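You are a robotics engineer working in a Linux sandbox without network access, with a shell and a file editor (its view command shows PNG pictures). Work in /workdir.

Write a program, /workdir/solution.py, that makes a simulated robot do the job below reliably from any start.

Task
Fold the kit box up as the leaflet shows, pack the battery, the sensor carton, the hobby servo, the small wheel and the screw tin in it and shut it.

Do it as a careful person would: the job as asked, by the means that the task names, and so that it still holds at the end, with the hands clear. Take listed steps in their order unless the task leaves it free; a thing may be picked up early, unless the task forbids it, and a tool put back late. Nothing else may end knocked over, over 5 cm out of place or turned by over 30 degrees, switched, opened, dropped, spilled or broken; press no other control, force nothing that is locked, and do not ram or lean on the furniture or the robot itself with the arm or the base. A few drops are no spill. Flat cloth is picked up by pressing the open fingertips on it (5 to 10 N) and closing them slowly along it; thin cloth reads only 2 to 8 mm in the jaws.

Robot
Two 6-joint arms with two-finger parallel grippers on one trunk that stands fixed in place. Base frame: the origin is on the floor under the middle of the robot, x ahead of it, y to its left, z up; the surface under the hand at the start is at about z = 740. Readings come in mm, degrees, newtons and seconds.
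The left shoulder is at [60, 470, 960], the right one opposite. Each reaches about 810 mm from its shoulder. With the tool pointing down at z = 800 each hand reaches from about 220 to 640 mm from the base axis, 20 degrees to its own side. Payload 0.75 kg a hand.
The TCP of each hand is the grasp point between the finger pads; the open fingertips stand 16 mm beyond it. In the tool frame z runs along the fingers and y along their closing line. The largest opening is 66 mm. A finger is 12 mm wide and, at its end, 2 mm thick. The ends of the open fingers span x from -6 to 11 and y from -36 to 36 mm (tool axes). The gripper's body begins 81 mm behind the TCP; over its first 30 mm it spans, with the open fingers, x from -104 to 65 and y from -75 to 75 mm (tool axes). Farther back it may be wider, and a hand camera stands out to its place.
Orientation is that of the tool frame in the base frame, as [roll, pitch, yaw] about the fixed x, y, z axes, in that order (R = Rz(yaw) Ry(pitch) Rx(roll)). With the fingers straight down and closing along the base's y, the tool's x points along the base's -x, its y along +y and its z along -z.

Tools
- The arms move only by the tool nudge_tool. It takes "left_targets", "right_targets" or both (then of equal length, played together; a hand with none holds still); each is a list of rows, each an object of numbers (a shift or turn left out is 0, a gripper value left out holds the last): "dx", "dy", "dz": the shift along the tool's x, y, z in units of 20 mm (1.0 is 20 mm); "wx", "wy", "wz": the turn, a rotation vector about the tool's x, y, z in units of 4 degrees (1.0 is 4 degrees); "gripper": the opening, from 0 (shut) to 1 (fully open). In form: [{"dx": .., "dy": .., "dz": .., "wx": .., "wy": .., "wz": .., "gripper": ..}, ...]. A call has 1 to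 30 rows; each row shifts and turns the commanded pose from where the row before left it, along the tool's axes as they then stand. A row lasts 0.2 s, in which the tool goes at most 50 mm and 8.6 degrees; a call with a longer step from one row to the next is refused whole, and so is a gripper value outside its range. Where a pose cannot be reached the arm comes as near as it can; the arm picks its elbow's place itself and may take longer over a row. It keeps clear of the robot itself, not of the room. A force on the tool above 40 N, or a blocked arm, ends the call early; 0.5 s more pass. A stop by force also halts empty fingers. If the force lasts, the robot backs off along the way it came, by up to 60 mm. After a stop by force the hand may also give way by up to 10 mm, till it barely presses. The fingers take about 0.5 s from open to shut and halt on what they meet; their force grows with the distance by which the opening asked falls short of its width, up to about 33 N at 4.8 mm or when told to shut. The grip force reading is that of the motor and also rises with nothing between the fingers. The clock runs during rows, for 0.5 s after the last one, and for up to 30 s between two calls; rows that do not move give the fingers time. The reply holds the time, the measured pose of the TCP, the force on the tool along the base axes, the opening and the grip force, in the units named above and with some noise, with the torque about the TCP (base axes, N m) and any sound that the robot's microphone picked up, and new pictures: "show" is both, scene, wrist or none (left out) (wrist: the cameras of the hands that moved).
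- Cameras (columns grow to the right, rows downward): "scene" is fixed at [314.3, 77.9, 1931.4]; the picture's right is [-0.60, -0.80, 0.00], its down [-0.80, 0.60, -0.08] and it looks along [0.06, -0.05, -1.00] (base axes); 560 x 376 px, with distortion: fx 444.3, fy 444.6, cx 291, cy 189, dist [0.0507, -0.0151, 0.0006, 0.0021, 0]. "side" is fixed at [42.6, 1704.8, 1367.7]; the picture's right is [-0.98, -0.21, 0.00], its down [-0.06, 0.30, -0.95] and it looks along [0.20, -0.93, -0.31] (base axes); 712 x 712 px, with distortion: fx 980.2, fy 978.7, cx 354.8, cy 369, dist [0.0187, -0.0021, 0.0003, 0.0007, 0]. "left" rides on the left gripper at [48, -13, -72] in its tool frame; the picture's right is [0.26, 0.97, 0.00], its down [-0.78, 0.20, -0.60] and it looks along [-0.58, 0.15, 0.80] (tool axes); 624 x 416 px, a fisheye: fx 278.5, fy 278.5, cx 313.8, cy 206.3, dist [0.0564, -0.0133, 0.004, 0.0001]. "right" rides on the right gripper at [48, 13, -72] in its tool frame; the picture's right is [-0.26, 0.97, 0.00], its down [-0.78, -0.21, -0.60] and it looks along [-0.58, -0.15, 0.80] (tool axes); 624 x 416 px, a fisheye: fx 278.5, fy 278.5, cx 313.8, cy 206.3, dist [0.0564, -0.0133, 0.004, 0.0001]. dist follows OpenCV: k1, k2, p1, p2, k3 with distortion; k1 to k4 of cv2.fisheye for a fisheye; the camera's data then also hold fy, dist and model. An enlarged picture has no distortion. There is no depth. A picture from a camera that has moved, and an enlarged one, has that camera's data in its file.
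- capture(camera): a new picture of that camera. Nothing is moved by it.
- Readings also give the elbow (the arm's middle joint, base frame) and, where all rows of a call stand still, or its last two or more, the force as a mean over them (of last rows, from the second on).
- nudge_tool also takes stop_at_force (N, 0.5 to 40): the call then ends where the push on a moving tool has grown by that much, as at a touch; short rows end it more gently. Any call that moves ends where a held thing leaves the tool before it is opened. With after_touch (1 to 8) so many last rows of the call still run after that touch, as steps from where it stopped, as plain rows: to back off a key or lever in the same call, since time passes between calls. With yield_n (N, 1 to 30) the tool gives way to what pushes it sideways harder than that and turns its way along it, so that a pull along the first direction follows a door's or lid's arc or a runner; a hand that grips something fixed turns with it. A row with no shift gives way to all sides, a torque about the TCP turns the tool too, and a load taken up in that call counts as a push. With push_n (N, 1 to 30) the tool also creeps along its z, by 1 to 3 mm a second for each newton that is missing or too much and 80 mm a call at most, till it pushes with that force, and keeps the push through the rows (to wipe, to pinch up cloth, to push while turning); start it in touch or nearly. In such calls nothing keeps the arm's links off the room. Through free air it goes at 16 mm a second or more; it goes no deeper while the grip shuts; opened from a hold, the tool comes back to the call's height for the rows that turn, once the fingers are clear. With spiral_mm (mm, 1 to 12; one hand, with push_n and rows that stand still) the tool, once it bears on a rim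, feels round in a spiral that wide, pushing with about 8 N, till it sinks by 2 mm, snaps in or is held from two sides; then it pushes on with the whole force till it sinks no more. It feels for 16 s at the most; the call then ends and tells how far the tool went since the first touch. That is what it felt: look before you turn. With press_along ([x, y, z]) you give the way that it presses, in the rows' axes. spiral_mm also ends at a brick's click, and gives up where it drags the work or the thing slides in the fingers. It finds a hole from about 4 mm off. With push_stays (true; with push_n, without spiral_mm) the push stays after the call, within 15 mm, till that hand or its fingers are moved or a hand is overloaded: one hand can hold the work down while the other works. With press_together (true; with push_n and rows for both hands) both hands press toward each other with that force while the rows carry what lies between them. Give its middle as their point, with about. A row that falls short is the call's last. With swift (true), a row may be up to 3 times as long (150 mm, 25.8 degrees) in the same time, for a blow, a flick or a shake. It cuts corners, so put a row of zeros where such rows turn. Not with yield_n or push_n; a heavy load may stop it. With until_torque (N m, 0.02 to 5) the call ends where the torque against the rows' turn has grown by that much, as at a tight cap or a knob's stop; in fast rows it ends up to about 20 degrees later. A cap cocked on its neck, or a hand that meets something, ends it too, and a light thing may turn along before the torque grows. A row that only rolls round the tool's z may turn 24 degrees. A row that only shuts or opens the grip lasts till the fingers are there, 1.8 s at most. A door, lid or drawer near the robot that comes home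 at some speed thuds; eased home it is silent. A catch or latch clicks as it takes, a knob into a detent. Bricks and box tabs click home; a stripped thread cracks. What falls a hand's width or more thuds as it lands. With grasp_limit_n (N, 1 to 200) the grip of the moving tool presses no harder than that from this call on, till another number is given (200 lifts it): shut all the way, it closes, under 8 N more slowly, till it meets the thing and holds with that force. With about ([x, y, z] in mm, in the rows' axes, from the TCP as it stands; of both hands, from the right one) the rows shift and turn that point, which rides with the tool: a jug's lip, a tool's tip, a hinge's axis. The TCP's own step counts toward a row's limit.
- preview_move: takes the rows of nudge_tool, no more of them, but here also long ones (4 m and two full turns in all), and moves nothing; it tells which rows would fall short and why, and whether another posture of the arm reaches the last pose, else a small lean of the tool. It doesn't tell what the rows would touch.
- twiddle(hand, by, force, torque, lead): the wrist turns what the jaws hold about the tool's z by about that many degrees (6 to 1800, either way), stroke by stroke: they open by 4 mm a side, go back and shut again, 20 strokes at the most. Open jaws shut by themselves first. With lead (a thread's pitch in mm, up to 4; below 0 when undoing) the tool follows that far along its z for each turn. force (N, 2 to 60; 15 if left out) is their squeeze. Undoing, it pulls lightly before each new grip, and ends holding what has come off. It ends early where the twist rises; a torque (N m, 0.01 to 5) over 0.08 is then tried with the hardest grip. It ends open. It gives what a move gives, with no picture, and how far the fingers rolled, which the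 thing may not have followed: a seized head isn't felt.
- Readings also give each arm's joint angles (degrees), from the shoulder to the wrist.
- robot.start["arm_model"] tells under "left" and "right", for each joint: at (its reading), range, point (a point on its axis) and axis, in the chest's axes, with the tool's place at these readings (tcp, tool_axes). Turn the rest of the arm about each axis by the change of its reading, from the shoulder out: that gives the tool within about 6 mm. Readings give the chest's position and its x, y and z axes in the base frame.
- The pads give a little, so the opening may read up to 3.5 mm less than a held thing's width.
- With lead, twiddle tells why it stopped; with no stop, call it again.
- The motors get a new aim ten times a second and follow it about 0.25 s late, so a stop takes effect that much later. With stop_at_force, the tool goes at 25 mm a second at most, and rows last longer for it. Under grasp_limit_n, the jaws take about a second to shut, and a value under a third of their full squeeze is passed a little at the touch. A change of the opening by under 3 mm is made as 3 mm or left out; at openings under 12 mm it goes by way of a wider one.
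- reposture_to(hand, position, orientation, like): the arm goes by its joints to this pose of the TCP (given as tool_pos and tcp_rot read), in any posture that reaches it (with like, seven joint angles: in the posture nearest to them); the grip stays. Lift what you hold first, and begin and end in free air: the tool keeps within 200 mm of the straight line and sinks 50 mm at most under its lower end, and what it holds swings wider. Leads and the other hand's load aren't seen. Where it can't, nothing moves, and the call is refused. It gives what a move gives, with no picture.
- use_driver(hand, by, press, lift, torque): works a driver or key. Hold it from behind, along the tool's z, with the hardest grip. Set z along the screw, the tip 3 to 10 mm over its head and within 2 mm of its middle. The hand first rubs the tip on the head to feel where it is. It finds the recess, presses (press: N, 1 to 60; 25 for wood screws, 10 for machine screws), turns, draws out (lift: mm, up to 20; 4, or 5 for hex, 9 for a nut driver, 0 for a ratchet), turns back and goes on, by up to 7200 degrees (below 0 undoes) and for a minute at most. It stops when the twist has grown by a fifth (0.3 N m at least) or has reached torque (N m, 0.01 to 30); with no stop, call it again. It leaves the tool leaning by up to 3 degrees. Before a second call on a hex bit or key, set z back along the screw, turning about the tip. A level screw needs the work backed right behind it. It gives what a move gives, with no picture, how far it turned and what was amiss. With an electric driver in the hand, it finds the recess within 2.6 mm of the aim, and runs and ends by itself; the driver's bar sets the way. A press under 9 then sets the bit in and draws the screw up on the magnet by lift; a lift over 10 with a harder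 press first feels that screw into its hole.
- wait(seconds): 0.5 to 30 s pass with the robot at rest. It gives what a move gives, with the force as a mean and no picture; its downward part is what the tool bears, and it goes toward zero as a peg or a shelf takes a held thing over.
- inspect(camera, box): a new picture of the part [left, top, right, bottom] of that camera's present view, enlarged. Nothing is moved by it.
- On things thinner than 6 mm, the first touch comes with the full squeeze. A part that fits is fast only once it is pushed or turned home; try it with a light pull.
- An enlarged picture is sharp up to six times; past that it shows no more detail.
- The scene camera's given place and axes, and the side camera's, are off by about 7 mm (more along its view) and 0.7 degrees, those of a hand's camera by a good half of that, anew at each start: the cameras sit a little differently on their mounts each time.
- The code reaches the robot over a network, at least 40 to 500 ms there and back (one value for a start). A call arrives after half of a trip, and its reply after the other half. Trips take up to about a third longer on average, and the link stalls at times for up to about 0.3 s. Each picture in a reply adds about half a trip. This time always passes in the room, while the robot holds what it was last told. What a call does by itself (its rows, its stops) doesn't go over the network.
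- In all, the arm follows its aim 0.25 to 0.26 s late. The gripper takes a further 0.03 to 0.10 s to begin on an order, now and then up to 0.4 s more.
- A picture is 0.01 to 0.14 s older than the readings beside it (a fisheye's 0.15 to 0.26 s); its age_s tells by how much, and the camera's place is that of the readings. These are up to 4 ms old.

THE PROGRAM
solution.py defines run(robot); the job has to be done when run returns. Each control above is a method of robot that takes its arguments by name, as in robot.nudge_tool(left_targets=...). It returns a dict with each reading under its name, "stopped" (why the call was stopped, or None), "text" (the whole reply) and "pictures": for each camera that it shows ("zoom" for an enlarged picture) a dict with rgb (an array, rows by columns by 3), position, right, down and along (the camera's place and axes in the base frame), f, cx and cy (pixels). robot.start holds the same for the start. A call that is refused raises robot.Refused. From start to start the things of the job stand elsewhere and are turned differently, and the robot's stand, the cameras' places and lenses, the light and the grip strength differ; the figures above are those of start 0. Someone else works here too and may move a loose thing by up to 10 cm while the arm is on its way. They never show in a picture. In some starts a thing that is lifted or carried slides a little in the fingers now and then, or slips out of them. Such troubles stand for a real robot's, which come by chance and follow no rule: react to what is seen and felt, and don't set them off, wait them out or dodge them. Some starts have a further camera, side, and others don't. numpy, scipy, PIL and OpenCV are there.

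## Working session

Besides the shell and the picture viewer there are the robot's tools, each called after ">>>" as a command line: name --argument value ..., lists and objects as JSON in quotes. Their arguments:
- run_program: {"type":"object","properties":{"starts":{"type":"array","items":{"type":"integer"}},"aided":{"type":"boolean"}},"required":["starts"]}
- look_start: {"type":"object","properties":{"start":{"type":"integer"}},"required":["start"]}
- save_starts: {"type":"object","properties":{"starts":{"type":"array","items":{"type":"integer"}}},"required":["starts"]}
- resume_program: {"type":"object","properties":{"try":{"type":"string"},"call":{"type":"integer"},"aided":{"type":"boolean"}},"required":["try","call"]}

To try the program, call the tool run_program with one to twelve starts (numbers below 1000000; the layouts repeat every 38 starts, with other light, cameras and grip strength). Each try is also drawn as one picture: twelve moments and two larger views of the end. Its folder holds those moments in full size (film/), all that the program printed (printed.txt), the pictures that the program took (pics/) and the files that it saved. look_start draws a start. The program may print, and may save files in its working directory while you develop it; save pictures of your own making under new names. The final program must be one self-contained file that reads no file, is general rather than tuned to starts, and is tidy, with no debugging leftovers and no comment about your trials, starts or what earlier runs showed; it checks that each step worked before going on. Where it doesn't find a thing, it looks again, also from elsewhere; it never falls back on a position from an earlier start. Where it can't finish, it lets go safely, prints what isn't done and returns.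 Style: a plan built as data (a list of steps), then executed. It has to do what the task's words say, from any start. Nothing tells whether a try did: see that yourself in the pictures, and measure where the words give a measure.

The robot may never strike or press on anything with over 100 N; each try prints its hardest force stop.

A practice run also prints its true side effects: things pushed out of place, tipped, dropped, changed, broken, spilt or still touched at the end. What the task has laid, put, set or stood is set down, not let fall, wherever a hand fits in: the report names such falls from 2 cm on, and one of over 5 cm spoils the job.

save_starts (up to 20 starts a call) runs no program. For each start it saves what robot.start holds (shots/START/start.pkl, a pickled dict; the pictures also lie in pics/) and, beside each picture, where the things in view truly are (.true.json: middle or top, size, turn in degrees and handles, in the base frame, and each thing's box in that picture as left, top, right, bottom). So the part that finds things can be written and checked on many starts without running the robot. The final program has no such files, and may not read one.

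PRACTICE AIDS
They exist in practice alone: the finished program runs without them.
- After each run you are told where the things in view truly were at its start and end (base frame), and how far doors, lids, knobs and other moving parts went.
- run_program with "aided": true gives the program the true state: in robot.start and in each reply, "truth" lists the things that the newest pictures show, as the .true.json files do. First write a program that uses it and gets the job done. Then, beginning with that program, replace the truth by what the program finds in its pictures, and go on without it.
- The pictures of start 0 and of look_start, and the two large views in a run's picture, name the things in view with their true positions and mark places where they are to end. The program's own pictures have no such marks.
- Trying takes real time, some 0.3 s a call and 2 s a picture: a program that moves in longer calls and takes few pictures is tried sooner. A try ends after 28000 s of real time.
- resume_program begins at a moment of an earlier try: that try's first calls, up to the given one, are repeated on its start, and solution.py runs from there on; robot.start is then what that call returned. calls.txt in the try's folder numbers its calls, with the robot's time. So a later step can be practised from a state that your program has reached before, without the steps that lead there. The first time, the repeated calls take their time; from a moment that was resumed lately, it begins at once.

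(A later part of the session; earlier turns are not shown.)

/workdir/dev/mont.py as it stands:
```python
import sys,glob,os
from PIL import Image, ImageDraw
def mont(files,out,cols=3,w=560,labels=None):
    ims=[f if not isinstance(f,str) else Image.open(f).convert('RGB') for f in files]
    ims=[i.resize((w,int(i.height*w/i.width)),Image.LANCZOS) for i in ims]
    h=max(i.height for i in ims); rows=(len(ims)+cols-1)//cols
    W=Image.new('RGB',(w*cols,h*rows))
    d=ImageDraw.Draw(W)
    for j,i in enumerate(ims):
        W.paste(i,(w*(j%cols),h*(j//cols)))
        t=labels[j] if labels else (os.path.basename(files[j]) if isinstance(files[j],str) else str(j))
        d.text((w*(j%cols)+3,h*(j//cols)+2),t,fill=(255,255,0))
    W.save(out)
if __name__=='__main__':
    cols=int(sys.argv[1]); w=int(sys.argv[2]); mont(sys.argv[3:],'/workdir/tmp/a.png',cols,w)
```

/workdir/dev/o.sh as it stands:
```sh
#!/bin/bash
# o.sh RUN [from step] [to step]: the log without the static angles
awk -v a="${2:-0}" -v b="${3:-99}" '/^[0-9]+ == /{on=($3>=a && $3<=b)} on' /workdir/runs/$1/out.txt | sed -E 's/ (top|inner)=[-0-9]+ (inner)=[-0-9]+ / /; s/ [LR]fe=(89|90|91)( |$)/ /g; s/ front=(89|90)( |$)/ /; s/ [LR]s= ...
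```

View /workdir/tmp/a.png

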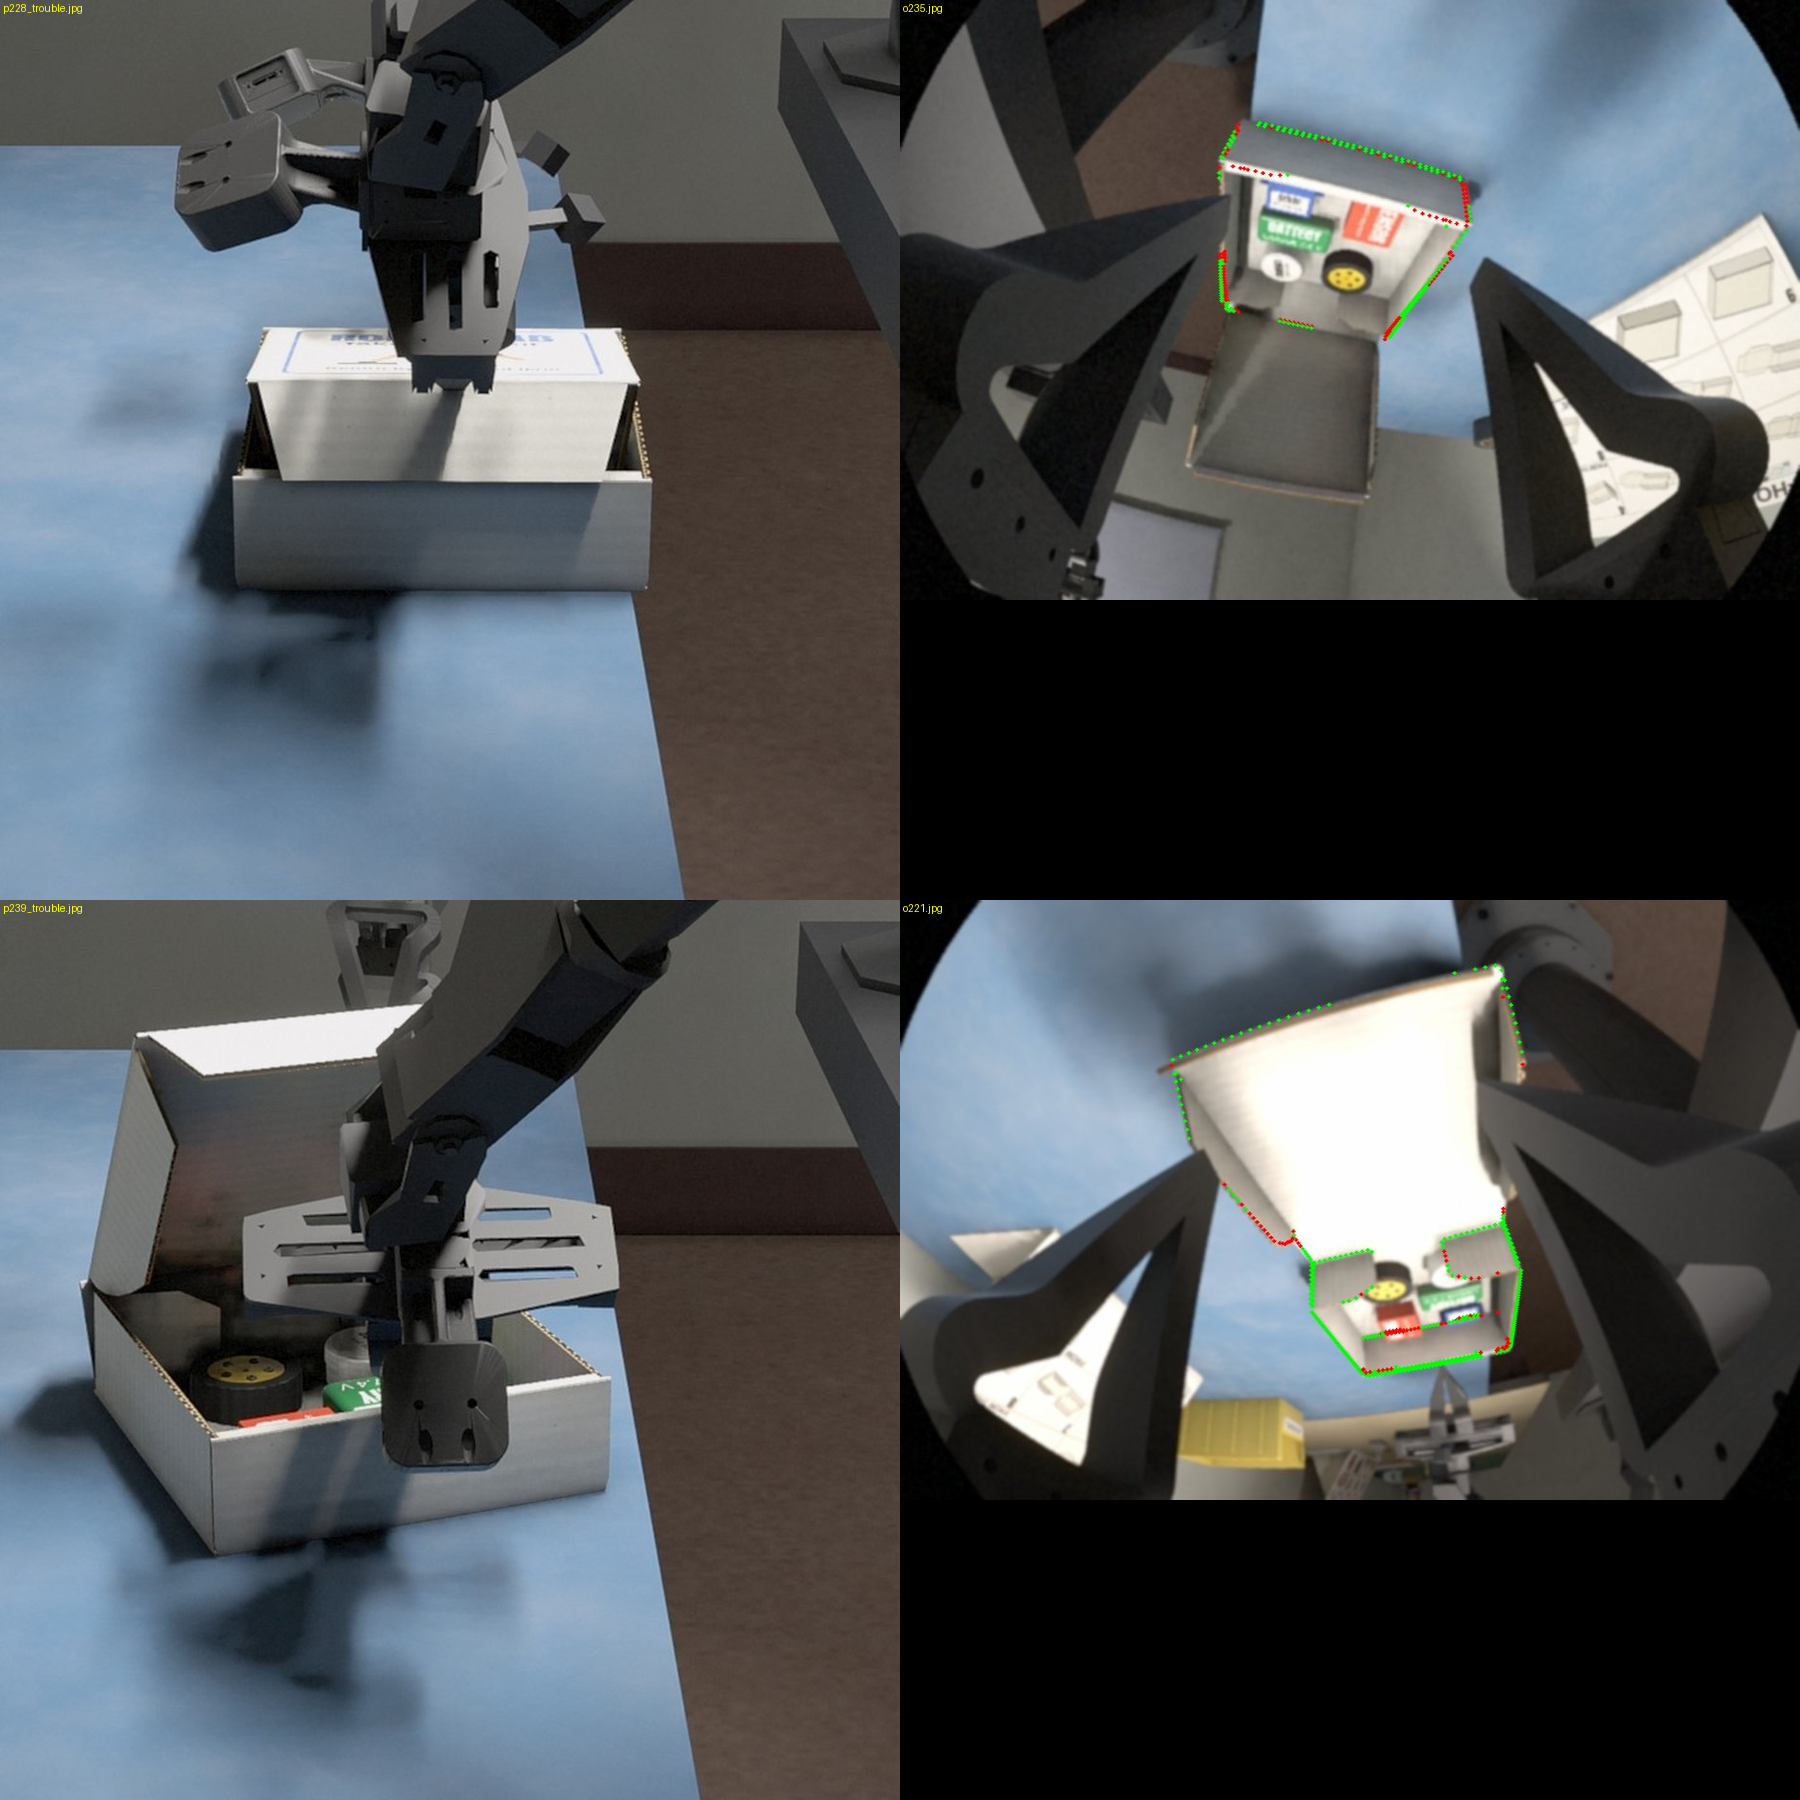

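```bash
cd /workdir && dev/o.sh 073_start25 6 8 | head -70; ls runs/073_start25 | grep -E '^(o|p)[0-9]' | tail -22 | tr '\n' ' '; for s in 15 3 16 27 1; do echo == $s; dev/o.sh 073_start$s 7 8; done
```

```text
72 == 6 set the sides upright t=227
73 look l [395. 63.2 181.6] err [5. 1.2 -0.4] share 0.69/1 Rs=82(82) Ls=86(86) Rfe=91(89) Lfe=89(88) | Rs=82 Rbe=-33 Ls=86 Lfe=88 Lbe=-42
74 miss [-1.3 1.1 -1. ] l [2 -150 129] F[-3 1 0] w66 | r [-1 52 3] F[2 5 26] w0
77 look l [393.9 64.9 182.3] err [4.9 1.9 -0.7] share 0.64/9 Rs=92(92) Ls=92(92) Rfe=91(89) Lfe=89(88) | Rs=92 Rbe=-33 Ls=92 Lfe=88 Lbe=-42
77 == 7 fold up the front wall t=244
78 look l [394.7 64.8 182.4] err [5.7 1.8 -0.6] share 0.90/2 s39 inner=1(0) front=-0(0) | Rs=92 Rbe=-33 Ls=92 Lfe=88 Lbe=-42
79 miss [0.6 2.6 -1.2] l [1 -165 111] F[2 -2 0] w66 | r [1 72 3] F[1 3 23] w0
80 miss [1.9 -1. 0.1] l [2 -181 2] F[1 -1 23] w66 | r [0 72 3] F[1 3 24] w0
82 miss [0.6 0.2 0.1] l [1 -180 45] F[-3 2 -1] w65 | r [0 72 3] F[2 2 26] w0
83 look l [394. 64.3 182.2] err [5. 1.3 -0.8] share 0.86/2 s29 inner=6(14) front=1(-0) | Rs=92 Rbe=-33 Ls=92 Lfe=88 Lbe=-42
84 miss [1.8 -0.4 -0.3] l [2 -181 1] F[2 -2 30] w65 | r [-1 71 3] F[-1 -1 22] w0
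86 miss [-0.2 -0.2 0.5] l [0 -181 45] F[-4 1 -1] w65 | r [-1 71 3] F[0 0 25] w0
87 look l [394.9 63.5 182.3] err [5.9 0.5 -0.7] share 0.87/2 s29 inner=24(26) front=1(-0) | Rs=92 Rbe=-33 Ls=92 Lfe=88 Lbe=-42
90 look l [395.2 65.5 182.3] err [6.2 2.5 -0.7] share 0.86/2 s21 front=40(39) inner=24(28) | front=39 Rs=92 Rbe=-33 Ls=92 Lfe=88 Lbe=-42
90 == 8 fold down the inner wall t=291
91 look l [393.7 64.9 181.9] err [4.7 1.9 -1.1] share 0.50/18 s18 front=31(39) inner=28(28) | front=39 Rs=92 Rbe=-33 Ls=92 Lfe=88 Lbe=-42
93 miss [-0.7 0.8 4. ] l [-46 -92 20] F[4 -4 4] w11 | r [-2 72 3] F[0 -1 21] w0
94 miss [0.2 0.1 -0.3] l [-47 -93 19] F[3 -4 4] w8 | r [75 -89 56] F[0 4 30] w0
96 miss [0.1 0.6 0.8] l [-47 -93 19] F[1 -2 4] w8 | r [75 -92 57] F[3 8 29] w0
98 miss [0.9 1.6 -3.3] l [-48 -93 19] F[0 -1 4] w8 | r [76 -85 53] F[1 5 30] w0
100 TROUBLE the tabs did not click ['lock_front']
100 at l [-45 -90 89] F[0 0 -2] w46 | r [-1 102 128] F[-2 -2 0] w0
101 peek trouble front=52 Rbe=-33 Ls=92 Lfe=88 Lbe=-42
106 found again [393.7 64.9 181.9]
107 look l [393.7 63.5 180.8] err [5.7 0.5 -0.2] share 0.91/1 Rs=90(92) Ls=92(92) | front=52 Rs=92 Ls=92 Lfe=88
108 look l [393.7 63.5 180.8] err [5.7 0.5 -0.2] share 0.21/18 s-99 front=52(52) inner=65(74) | front=52 Rs=92 Ls=92 Lfe=88 Lbe=-42
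108 TROUBLE the box is not where it was ['lock_front', 'gauge_front', 'look', 'look']
108 at l [0 -157 130] F[3 0 0] w66 | r [248 291 289] F[1 -1 0] w0
109 peek trouble front=52 Rs=92 Ls=92 Lfe=88 Lbe=-42
113 found again [393.7 63.5 180.8]
114 look l [393.4 62.7 180.7] err [5.4 -0.3 -0.3] share 0.92/1 Rs=91(92) Ls=92(92) | front=52 Rs=92 Ls=92 Lfe=88
115 look l [386.4 86.2 181.2] err [-1.6 23.2 0.2] share 0.52/18 s46 front=75(52) inner=57(74) | front=52 Rs=92 Ls=92 Lfe=88 Lbe=-42
116 miss [1.4 3.3 -1.3] l [-9 -133 131] F[1 -1 1] w66 | r [1 73 3] F[3 5 28] w0
118 miss [-2.3 18.4 31.9] l [-47 -75 48] F[0 0 0] w44 | r [0 73 3] F[1 2 5] w0
118 TROUBLE stopped in row 5 (left hand): the force on the tool passed its limit at 44 N (the readings are from after the stop); the commanded pose is now the measured one ['lock_front', 'move', 'move', 'move', 'play']
118 at l [-47 -75 48] F[0 0 0] w44 | r [0 73 3] F[1 2 5] w0
119 peek trouble front=63 Rs=92 Rfe=107 Rbe=-33 Ls=92 Lfe=103
124 found again [392.3 63. 181.2]
125 look l [395.8 62.9 180.1] err [4.8 0.9 -0.9] share 0.94/1 Rs=92(92) Ls=92(92) | front=52 Rs=92 Rbe=-33 Ls=92 
126 look l [395.8 62.9 180.1] err [4.8 0.9 -0.9] share 0.29/18 s-99 front=52(52) inner=65(74) | front=52 Rs=92 Ls=92 Lbe=-42
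126 TROUBLE the box is not where it was ['lock_front', 'gauge_front', 'look', 'look']
126 at l [0 -157 131] F[4 -1 0] w66 | r [247 294 289] F[0 0 1] w0
127 peek trouble front=52 Rs=92 Ls=92 Lbe=-42
128 GAVE UP fold down the inner wall
o061.jpg o062.jpg o067.jpg o068.jpg o072.jpg o073.jpg o077.jpg o078.jpg o083.jpg o087.jpg o090.jpg o091.jpg o107.jpg o108.jpg o114.jpg o115.jpg o125.jpg o126.jpg p101_trouble.jpg p109_trouble.jpg p119_trouble.jpg p127_trouble.jpg == 15
90 == 7 fold up the front wall t=319
91 look l [363.6 52. 180.4] err [-2.4 2. 0.4] share 0.91/2 s40 inner=0(0) front=-1(-0) | Rs=92 Rbe=-40 Ls=92 Lbe=-41
92 miss [1.8 0.4 -0.5] l [0 -165 111] F[2 -2 0] w66 | r [2 70 4] F[3 5 32] w0
93 miss [1.5 -0.9 -0.5] l [1 -181 1] F[0 -1 22] w66 | r [2 70 4] F[3 3 28] w0
95 miss [-1.8 0.6 0.3] l [-2 -180 45] F[-2 2 -2] w65 | r [2 70 4] F[-1 1 24] w0
96 look l [363.9 51.9 180.5] err [-2.1 1.9 0.5] share 0.90/2 s40 inner=14(14) front=-0(0) | Rs=92 Rbe=-40 Ls=92 Lbe=-41
100 look l [364.5 54.2 180.5] err [-1.5 4.2 0.5] share 0.81/2 s44 front=46(45) inner=14(16) | front=45 Rs=92 Rbe=-40 Ls=92 Lbe=-41
100 == 8 fold down the inner wall t=354
101 look l [363.6 52.3 180.4] err [-2.4 2.3 0.4] share 0.88/2 s44 front=46(45) inner=13(16) | front=45 Rs=92 Rbe=-40 Ls=92 Lbe=-41
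103 miss [-1.2 7.1 7.1] l [-46 -86 23] F[5 -4 9] w20 | r [2 70 4] F[-2 -2 20] w0
104 !! {'heard': 'click, click'}
106 look l [363. 50.5 180.7] err [-3. 0.5 -0.3] share 0.63/9 | 
== 3
67 == 7 fold up the front wall t=240
68 look l [400. 55.7 184.7] err [2. 0.7 0.7] share 0.90/2 s39 inner=0(0) front=-0(0) | Rs=92 Rbe=-38 Ls=92 Lfe=86 Lbe=-42
69 miss [4.2 3.5 -0.5] l [1 -166 110] F[1 -2 0] w66 | r [4 73 4] F[3 3 28] w0
70 miss [0.9 -2. 0.1] l [1 -182 2] F[0 -2 26] w66 | r [4 73 4] F[0 1 22] w0
72 miss [-1.5 0.6 -0.7] l [-2 -180 44] F[-2 3 -1] w65 | r [5 73 4] F[-4 -2 23] w0
73 look l [398.4 54.5 184.3] err [0.4 0.5 0.3] share 0.90/2 s38 inner=16(15) front=1(1) | front=1 Rs=92 Rbe=-38 Ls=92 Lfe=86 Lbe=-42
76 look l [398.4 53. 184.1] err [0.4 -1. 0.1] share 0.76/18 s30 front=44(45) inner=15(17) | front=45 Rs=92 Rbe=-38 Lfe=88 Lbe=-42
76 == 8 fold down the inner wall t=276
77 look l [398.3 52.5 184.2] err [0.3 -1.5 0.2] share 0.75/18 s24 front=44(45) inner=17(17) | front=45 Rs=92 Rbe=-38 Lfe=88 Lbe=-42
79 miss [-1.3 5.8 5.3] l [-46 -88 21] F[4 -4 6] w20 | r [3 71 4] F[-2 -1 20] w0
80 !! {'heard': 'click, click'}
82 look l [396.9 51.5 184.3] err [-1.1 -1.5 0.3] share 0.70/1 | 
== 16
70 == 7 fold up the front wall t=232
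71 look r [396.7 -54.1 -2.8] err [-0.3 -3.1 -0.8] share 0.73/2 s40 inner=0(0) front=0(0) | Rs=92 Rfe=88 Rbe=-41 Ls=92 Lbe=-39
72 miss [-3.4 4.7 -1.5] l [-3 74 3] F[-3 4 23] w0 | r [0 -165 110] F[-3 -2 0] w66
73 miss [-0.6 0. 0.3] l [-3 74 3] F[0 0 21] w0 | r [-1 -180 2] F[1 -1 26] w66
75 miss [0.7 -0.2 -1.6] l [-4 75 3] F[3 -3 23] w0 | r [1 -181 43] F[1 3 -2] w65
76 look r [396. -53.4 -2.6] err [-1. -2.4 -0.6] share 0.89/2 s39 inner=14(13) front=-0(0) | inner=13 Rs=92 Rfe=88 Rbe=-41 Ls=92 Lbe=-39
80 look r [395.3 -52.6 -2.3] err [-1.7 -2.6 -0.3] share 0.80/2 s39 front=46(45) inner=13(16) | front=45 Rs=92 Rfe=88 Rbe=-41 Ls=92 Lbe=-39
80 == 8 fold down the inner wall t=267
81 look r [393.9 -54.1 -2.3] err [-3.1 -4.1 -0.3] share 0.81/2 s42 front=45(45) inner=16(16) | front=45 Rs=92 Rfe=88 Rbe=-41 Ls=92 Lbe=-38
83 miss [0. 7.9 6.5] l [0 76 3] F[4 -4 22] w0 | r [45 -85 22] F[-4 -3 7] w20
84 !! {'heard': 'click, click'}
86 look r [391.8 -51.4 -2.2] err [-4.2 -1.4 -0.2] share 0.66/1 | 
== 27
75 == 7 fold up the front wall t=267
76 look l [398.9 60.8 182.2] err [-0.1 -0.2 -0.8] share 0.91/2 s38 inner=2(0) front=-1(0) | Rs=92 Rbe=-39 Ls=92 Lfe=88 Lbe=-41
77 miss [3.8 3. -2.1] l [0 -168 111] F[2 -2 1] w66 | r [4 72 2] F[2 4 25] w0
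78 miss [2.7 -2.3 -0. ] l [3 -183 2] F[0 -1 21] w66 | r [3 72 2] F[3 1 25] w0
80 miss [0.6 -0.7 -0.5] l [1 -181 45] F[-3 1 -1] w65 | r [4 72 2] F[0 0 26] w0
81 look l [399.2 60. 182.2] err [0.2 -1. -0.8] share 0.91/2 s39 inner=12(12) front=1(-0) | Rs=92 Rbe=-38 Ls=92 Lfe=88 Lbe=-41
85 look l [399.2 61.1 182. ] err [0.2 0.1 -1. ] share 0.87/2 s22 front=46(45) inner=14(15) | front=45 Rs=92 Rbe=-38 Ls=92 Lfe=88 Lbe=-41
85 == 8 fold down the inner wall t=305
86 look l [398.8 60.5 182.1] err [-0.2 -0.5 -0.9] share 0.56/18 s18 front=36(45) inner=22(15) | front=45 Rs=92 Rbe=-38 Ls=92 Lfe=88 Lbe=-41
88 miss [-0.6 5.5 8.1] l [-46 -88 24] F[5 -4 8] w20 | r [4 72 3] F[-1 0 24] w0
89 !! {'heard': 'click, click'}
91 look l [398.4 59.4 182.4] err [0.4 -2.6 -1.6] share 0.68/1 | 
== 1
93 == 7 fold up the front wall t=325
94 look l [363.5 50.5 180.1] err [-2.5 0.5 -0.9] share 0.90/2 s39 inner=0(0) front=0(0) | Rs=92 Rbe=-39 Ls=92 Lfe=88 Lbe=-41
95 miss [1.9 3.4 -1.8] l [0 -165 110] F[2 -1 0] w66 | r [2 73 3] F[1 4 24] w0
96 miss [-0.2 -1. 0.8] l [0 -181 2] F[1 -3 27] w65 | r [2 73 3] F[2 4 24] w0
98 miss [0.2 -0. -0.4] l [0 -180 45] F[-2 2 -1] w65 | r [2 73 3] F[0 1 24] w0
99 look l [363.8 50.3 180.1] err [-2.2 0.3 -0.9] share 0.90/2 s39 inner=17(16) front=0(-0) | Rs=92 Rbe=-39 Ls=92 Lfe=87 Lbe=-41
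102 look l [363.2 49.7 179.9] err [-2.8 -0.3 -1.1] share 0.85/2 s44 front=44(45) inner=16(18) | front=45 Rs=92 Rbe=-39 Ls=92 Lfe=88 Lbe=-41
102 == 8 fold down the inner wall t=358
103 look l [363.1 49.8 179.9] err [-2.9 -0.2 -1.1] share 0.89/2 s44 front=44(45) inner=16(18) | front=45 Rs=92 Rbe=-39 Ls=92 Lfe=88 Lbe=-41
105 miss [-1.5 4.8 6.5] l [-46 -89 23] F[4 -4 9] w20 | r [1 72 3] F[-1 -1 21] w0
107 !! {'heard': 'click, click'}
107 miss [2.7 0.6 -2.6] l [-47 -94 24] F[3 -4 3] w9 | r [78 -90 53] F[0 3 31] w0
110 look l [361.8 51.8 179.7] err [-5.2 1.8 -0.3] share 0.81/1 | 
```

```bash
cd /workdir && python3 dev/mont.py 2 930 runs/073_start25/o083.jpg runs/073_start25/o091.jpg runs/073_start25/o108.jpg runs/073_start25/p101_trouble.jpg runs/073_start27/o086.jpg runs/073_start25/o107.jpg
```

```text
(no output)
```

View /workdir/tmp/a.png

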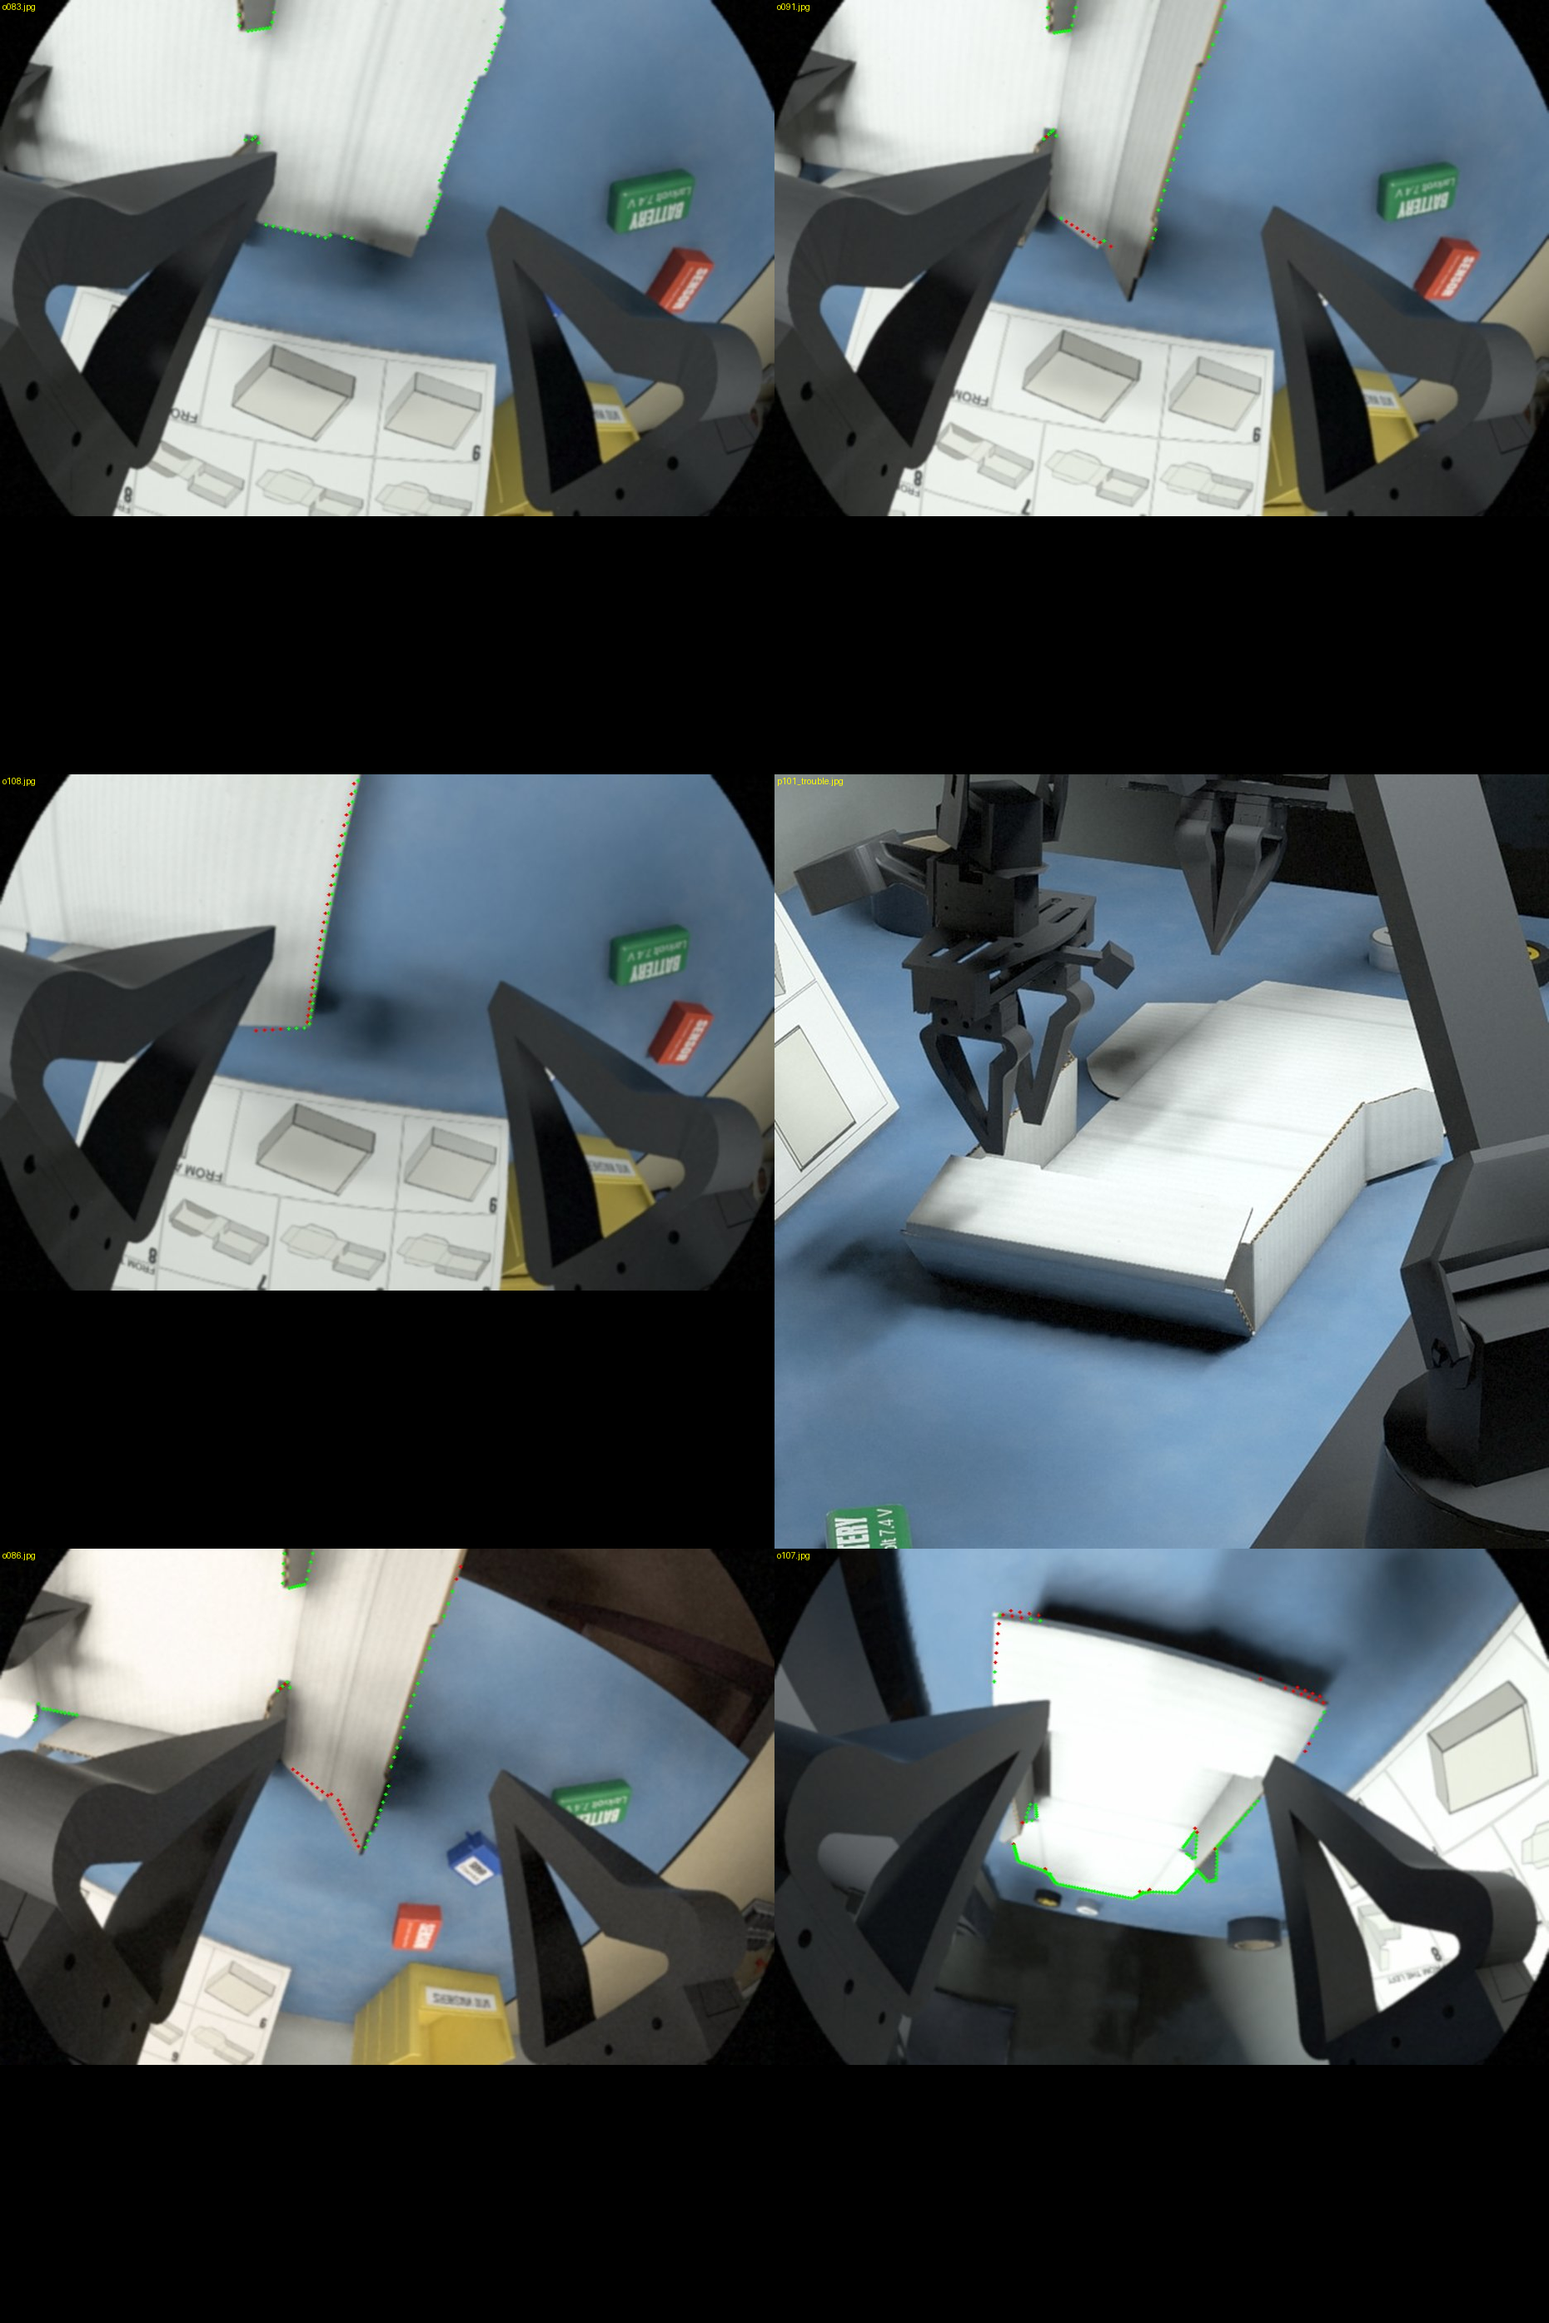

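```bash
cd /workdir
cat dev/regress.py; cat dev/rshow.py; cat dev/fake.py; tail -12 dev/harness.py; cat dev/sum.py
```

```text
import sys; sys.path.insert(0,'/workdir/dev')
SRC=sys.argv[1]
import pickle, glob, json, os, time, re, numpy as np, cv2
for f in sorted(glob.glob(SRC+'/[a-f]_*.py')): exec(open(f).read())
np.set_printoptions(precision=1, suppress=True, linewidth=200)
from multiprocessing import Pool
def name(c):
    if c[0] in 'RL': return ({'s':'side','fe':'front ear','be':'back ear','w':'wing'}[c[1:]], 1 if c[0]=='R' else -1)
    return c
class A: mount=np.zeros(6)
def load(f,edge):
    b, views, _, T, fresh = pickle.load(open(f,'rb'))
    box=Box(0,0,0); box.__dict__.update(b[1]); d,rgb=views[0]; d=d[1]; rgb=cv2.imdecode(rgb,1)
    pic=dict(position=d['p'],right=d['R'][:,0],down=d['R'][:,1],along=d['R'][:,2],f=d['f'][0],fy=d['f'][1],cx=d['c'][0],cy=d['c'][1],model=d['model'],dist=d['k'],rgb=rgb)
    v=View(pic); v.rgb=rgb.astype(np.float32); v.red=v.rgb[...,0].copy(); v.arm=A; v.seat=d['seat']; v.width=d['width']
    if hasattr(v,'note_edge'): v.note_edge(edge)
    v.hide_fingers()
    return box,v,T
def look(box0,view,creases,folds):
    global CNT; CNT=0
    box,share,score=locate(box0,view,creases,folds); return share,score,box,CNT//(1+bool(folds))
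_track=track
def track(*a):
    global CNT; CNT+=1; return _track(*a)
EDGE={3:275,8:275,16:275,19:275,22:275,26:275,29:285,35:275,27:340}
def one(job):
    run,n,cs,true,scanned=job
    box,v,T=load(f'{run}/v{n:03d}.pkl',EDGE.get(int(run.split('start')[1])%38,220))
    if os.environ.get('OFF'):
        rng=np.random.default_rng(n); a=rng.uniform(0,6.28); r=float(os.environ['OFF']); box.at=box.at+(r*np.cos(a),r*np.sin(a),rng.normal()*r/8)
    creases=[name(c) for c in cs]; folds=None
    if scanned:
        c=creases[0]
        if c=='front': folds=[{'front':a,'top':.2*b+b*b/800,'inner':.8*b-b*b/800} for a in range(20,92,5) for b in range(10,181,10)]
        elif c=='inner': folds=[{c:a} for a in np.arange(0,50,4.)]
        elif c=='back' and len(cs)==1: folds=[{'back':a*2/3,'lid':a/3} for a in np.arange(0,40,1.5)]
        elif c=='back': folds=[{'back':a,'lid':b} for a in range(10,91,5) for b in range(0,91,3)]
        elif 'ear' in c[0]: folds=[{c:a} for a in np.arange(-72,116,5.)]
        else: folds=[{c:a} for a in np.arange(0,125,4.)]
    share,score,b,k=look(box,v,creases,folds)
    t=T['kit box']; err=np.r_[b.at[:2]-t['centre'][:2],wrap(b.at[2]-t['yaw'])]
    return (run.split('/')[-1],n,share,k,score,scanned,[(c,b.fold[name(c)],x) for c,x in zip(cs,true)],err)
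if __name__=='__main__':
    jobs=[]
    for run in sorted(sum([glob.glob('/workdir/runs/'+p) for p in sys.argv[3:]],[])):
        if not os.path.exists(run+'/out.txt'): continue
        for l in open(run+'/out.txt'):
            m=re.match(r'(\d+)  look . .*share \S+ (s-?\d+)?(.*?)\|',l)
            if m and os.path.exists(f'{run}/v{int(m[1]):03d}.pkl'):
                cs=re.findall(r'(\w+)=-?\d+\((\S+?)\)',m[3])
                jobs.append((run,int(m[1]),[c for c,_ in cs],[x for _,x in cs],bool(m[2])))
    t=time.time()
    with Pool(2) as p: R=p.map(one,jobs,4)
    pickle.dump(R,open(sys.argv[2],'wb'))
    print(len(R),'looks',time.time()-t,'s; mean share %.3f'%np.mean([r[2] for r in R]),'share<.65:',sum(r[2]<.65 for r in R))
    if os.environ.get('OFF'):
        ok=np.array([np.abs(r[7][:2]).max()<9 and abs(r[7][2])<2.5 for r in R]); s=np.array([r[2] for r in R])
        print('right',np.histogram(s[ok],np.arange(.2,1.15,.1))[0],'wrong',np.histogram(s[~ok],np.arange(.2,1.15,.1))[0],sum(s<.2))
        R=[r for r,o,x in zip(R,ok,s) if not o and x>.65]
    for run,n,share,k,score,sc,cs,err in R:
        bad=[c for c in cs if c[2]!='?' and abs(c[1]-float(c[2]))>7]
        if bad or share<.56 or sc and score<8 or np.abs(err[:2]).max()>10: print(run,n,'%.2f/%d s%.0f'%(share,k,score),' '.join('%s=%.0f(%s)'%c for c in cs),err)
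import sys
args=sys.argv[1:]; sys.argv=['x','/workdir/src']
src=open('/workdir/dev/regress.py').read().split("if __name__")[0]; exec(src)
from PIL import Image
sys.path.insert(0,'/workdir/dev'); from mont import mont
_look=look; got=[]
def look(box,v,c,f):
    r=_look(box,v,c,f); got.append((box,v,r[2])); return r
ims=[];labels=[]
for a in args:
    run,n=a.split(':'); run='/workdir/runs/'+run
    for l in open(run+'/out.txt'):
        m=re.match(r'(\d+)  look . .*share \S+ (s-?\d+)?(.*?)\|',l)
        if m and m[1]==n:
            cs=re.findall(r'(\w+)=-?\d+\((\S+?)\)',m[3]); r=one((run,int(n),[c for c,_ in cs],[x for _,x in cs],bool(m[2])))
            b0,view,box=got[-1]; print(r,b0.at,box.at)
            im=cv2.resize((255*(view.rgb/255)**.7).astype('u1'),None,fx=1.5,fy=1.5); rims=visible_rims(view,box)
            good,e=colour_edges(view,*rims[2:5],2.5)[:2] if colour_edges.__code__.co_argcount==5 else colour_edges(view,*rims[2:],2.5)
            for p,q,g in zip(rims[2],e,good): cv2.circle(im,tuple(int(c) for c in np.round((p*1.5+.25)*4)),7,(0,255,0) if g and np.linalg.norm(p-q)<2 else (255,0,0),-1,cv2.LINE_AA,2)
            ims.append(Image.fromarray(im)); labels.append(a)
mont(ims,'/workdir/tmp/a.png',3 if len(ims)>4 else 2,640 if len(ims)>4 else 800,labels)
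# kinematic check of the whole plan on the 38 layouts: reach, joint limits, gaps between the hands, hands vs items
exec(open('/workdir/dev/off.py').read())
for f in sorted(glob.glob('/workdir/src/[g-h]_*.py')): exec(open(f).read())
src = open('/workdir/dev/fold2.py').read(); exec(src[:src.index('class Cut')])
import traceback
def links(arm, q):
    p, R, P, A = arm.chain(q); return np.vstack([P[2] + np.outer(np.linspace(0, 1, 8), P[4] - P[2])]), p, R
class FakeHands(Hands):
    def __init__(s, robot): super().__init__(robot); s.worst = {}; s.tag = ''; s.t = 0; s.job = None
    def note(s, key, v, lim):
        if v < lim:
            k = (s.tag, key); s.worst[k] = min(s.worst.get(k, 1e9), v)
            if os.environ.get('V'): print('   ', s.tag, key, int(v), *[(a.name[0], s.job.box.local(a.tip()).astype(int), (a.pose()[1][:, 0] @ s.job.box.R).round(1)) for a in s.arms])
    def body(s, arm):
        p, R = arm.fk(arm.q + arm.lead(arm.q, np.zeros(6), arm.push), False); P = p + lattice((-38, 28), (-75, 75), (-88, -120)) @ R.T; low = P[:, 2].min()
        return P[:, 0].min() - 175 + 16 * (low > 838) if low < 870 else 99
    def call(s, tool, **k):
        s.t += k.get('seconds', 0) + .5
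    def swing(s, arm, p, R, like):
        q = arm.ik(p, R, like)
        if q is None or not arm.allowed(q): raise Failed('swing')
        arm.q = q; arm.goal = p, R; arm.push = np.zeros(3); s.t += 3
    def play(s, tracks, **k):
        n = max(map(len, tracks.values())); s.t += n * .2 + .9 * np.ceil(n / 30)
        for i in range(n):
            for arm, tr in tracks.items():
                arm.q, arm.grip, arm.push = tr[min(i, len(tr) - 1)]; arm.width = arm.grip
                if arm.grip == 0 and s.job.gripped.get(arm): arm.width = s.job.gripped[arm]
                elif arm.grip and i == n - 1: s.job.gripped.pop(arm, None)
                s.note(arm.name + ' q5', arm.q[4], 12); s.note(arm.name + ' q3', arm.q[2], 18); s.note('body', s.body(arm), 3); s.note('room', room(arm.furniture[1:], *arm.pose(), arm.grip), 10)
            if i % 2 and i < n - 1: continue
            (fa, pa, Ra), (fb, pb, Rb) = links(s.left, s.left.q), links(s.right, s.right.q)
            if np.linalg.norm(pa - pb) < 450:
                A = hand_points(s.left, pa, Ra, s.left.width); B = hand_points(s.right, pb, Rb, s.right.width)
                s.note('gap', min(hand_gap(s.left, pa, Ra, s.left.width, B), hand_gap(s.right, pb, Rb, s.right.width, A), hand_gap(s.left, pa, Ra, 0, fb, False) - 25, hand_gap(s.right, pb, Rb, 0, fa, False) - 25), 15)
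            for arm in tracks:
                p, R = arm.pose()
                if p[2] < TABLE + 26:
                    for it in s.job.items.values():
                        if it.name not in s.tag and 'room' not in s.tag and 'pack' not in s.tag and 'shut' not in s.tag: s.note('item ' + it.name, min(np.linalg.norm((p + e * R[:, 1] * arm.width / 2 - it.at)[:2]) for e in (1, -1)) - it.radius, 10)
class FakeJob(Job):
    def __init__(s, robot, T):
        super().__init__(robot); s.hands = FakeHands(robot); s.hands.job = s; s.T = T; s.gripped = {}; s.log = []
    def view(s, arm, way=None, height=110):
        if way is not None: s.move(arm, arm.eased(Way(way.p, way.R, OPENING, dwell=1)), height)
    def look(s, arm, way=None, creases=(), folds=None, height=110):
        s.view(arm, way, height); return 20
    def survey(s):
        b = s.T['kit box']; s.box.at = vec(*b['centre'][:2], b['yaw'])
        s.near = 1 if cosd(s.box.at[2]) < 0 else -1; s.front, s.rear = s.hands.arms[::s.near]
        v = View(s.hands.robot.start['pictures']['scene']); pl = Plan(v, *TOP, 10., 0); s.stand = find_stand(v)
        t = pl.maps['table'] > .6; y = pl.maps['yellow'] > .6; e = np.flatnonzero(t[:55].sum(1) < 16).max() + 1
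        if find_bin(y) is None: y[74:90, 118:130] = True
        t[:e] = False; t[e:e + 42, 8:-12] = ~y[e:e + 42, 8:-12]; s.seen = {'table': t, 'yellow': y}; s.lay_out(); s.log.append('x %d %d edge %d' % (s.window[FAR][1] - 12, s.window[NEAR][1] - 12, e * 10 - 150))
        for n, it in s.items.items():
            t = s.T[n]; it.at = vec(*t['centre'][:2], t['yaw'] + 90 * (n == 'hobby servo')); it.find = lambda *a, it=it: (it.at.copy(), 1.)
        s.hands.move({arm: arm.route(Way(vec(300, arm.side * 380, 990), aim(-Z, -X), OPENING), 150) for arm in s.hands.arms})
    def free_places(s, item, arm, *k):
        p = super().free_places(item, arm, *k); s.log.append('%s %s->%s' % (item.name.split()[-1], item.at[:2].astype(int), p[0, :2].astype(int))); return p
    def rake(s, item, arm):
        s.log.append('RAKE'); super().rake(item, arm); s.log.append('%s' % item.at[:2].astype(int))
    def slide(s, y, which, focus):
        was = s.box.at.copy(); super().slide(y, which, focus); e = os.environ.get('E')
        if np.any(was != s.box.at):
            s.log.append('S')
            if e: d = vec(*eval(e)); p = s.box.point(0, focus, 0); s.box.at = s.box.at + d; s.box.at[0] += p[0] + d[0] - s.box.point(0, focus, 0)[0]
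    def move(s, arm, ways, height=None, **k):
        if k.get('grasp_limit_n') == 25: s.gripped[arm] = s.cur.width - 1
        if k.get('grasp_limit_n') == 200 and height == 130: s.gripped[arm] = 8
        if isinstance(ways, list) and any(abs(w.push[2] + 27) < .1 for w in ways) and 'inner' in s.hands.tag: s.hands.clicks += 2
        super().move(arm, ways, height, **k)
    def grasp(s, item): s.cur = item; return super().grasp(item)
class R_: Refused = KeyError
for i in ([int(a) for a in sys.argv[1:]] or range(38)):
    r = R_(); r.start = pickle.load(open(f'/workdir/shots/{i}/start.pkl', 'rb')); job = FakeJob(r, util.truth(i)); times = []
    try:
        for label, step, *args in PLAN:
            job.hands.tag = label; t = job.hands.t; job.box.loose = []; getattr(job, step.__name__)(*args); times.append(int(job.hands.t - t))
    except Failed as e: print(i, 'FAILED', label, e, [l.lineno for l in traceback.extract_tb(e.__traceback__)])
    print(i, '%ds' % job.hands.t, '; '.join(job.log), '||', '; '.join('%s: %s %.0f' % (*k, v) for k, v in job.hands.worst.items()), flush=True)
    if len(sys.argv) == 2: print(times)
    try:
        for i, (label, step, *args) in list(enumerate(PLAN))[first:LAST]:
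            save(job, i); spy.tag = label; say(spy.n, '== %d %s t=%.0f' % (i, label, spy.last['clock']))
            def logged(job, *args):
                try: getattr(job, step.__name__)(*args)
                except Failed as e:
                    say(spy.n, 'TROUBLE', e, [f.name for f in traceback.extract_tb(e.__traceback__)][1:]); job.tell('at'); raise
            if not attempt(job, label, logged, *args):
                say(spy.n, 'GAVE UP', label); return
        save(job, i + 1); job.let_go(); say(spy.n, 'DONE t=%.0f' % spy.last['clock'])
    except Exception:
        say('CRASH', traceback.format_exc())
import sys, re, glob, os, numpy as np
runs = sys.argv[1:]
for r in runs:
    for d in sorted(glob.glob('/workdir/runs/%s*' % r)):
        L = open(d + '/out.txt').read().splitlines(); out = []; cur = None; errs = []
        for l in L:
            m = re.search(r'err \[(.*?)\]', l)
            if m: errs.append([float(x) for x in m[1].split()])
        med = np.median(errs, 0) if errs else 0
        for l in L:
            m = re.match(r'(\d+) == (\d+) .* t=(\d+)', l)
            if m: cur = ['%s@%s:' % (m[2], m[1])]; out.append(cur); step = int(m[2]); continue
            if cur is None: continue
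            if ' look ' in l:
                m = re.search(r'err \[(.*?)\]', l)
                if m:
                    e = np.array([float(x) for x in m[1].split()]) - med
                    if np.abs(e[:2]).max() > 5.5 or abs(e[2]) > 2: cur.append('ERR%s' % e.round().astype(int))
                sh = float(re.search(r'share (\S+)/', l)[1])
                if sh < .55: cur.append('SHARE%.2f' % sh)
                f = re.findall(r'(\w+)=(-?\d+)\((-?\d+|\?)\)', l)
                if f and step not in (6,):
                    n, a, t = f[0]; cur.append(a if t == '?' or abs(int(a) - int(t)) < 5 else '%s(%s!)' % (a, t))
                    if step in (7, 8, 20) and len(f) > 1: cur[-1] += '/%s' % f[1][1]
                elif step < 15: cur.append('.')
            elif ' miss ' in l:
                e = np.array([float(x) for x in re.search(r'miss \[(.*?)\]', l)[1].split()])
                if np.abs(e).max() > 10.5: cur.append('miss%s' % e.round().astype(int))
            elif 'TROUBLE' in l or 'GAVE' in l or 'CRASH' in l or 'REFUSED' in l or 'Error' in l: cur.append('<<%s>>' % re.sub(r' \(the readings.*| \[.[a-z].*', '', l.replace('TROUBLE ', ''))[:110])
            elif '!!' in l: cur.append(re.sub(r"[{}']", '', l.split('!!')[1])[:60].replace('heard: click, click', 'cc'))
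            elif 'RAKE' in l: cur.append('rake')
            elif 'DONE' in l: cur.append(l.split(' ', 1)[1])
        print(os.path.basename(d), ' '.join(' '.join(c) for c in out if len(c) > 1).replace('[ ', '[').replace('  ', ' '))
```

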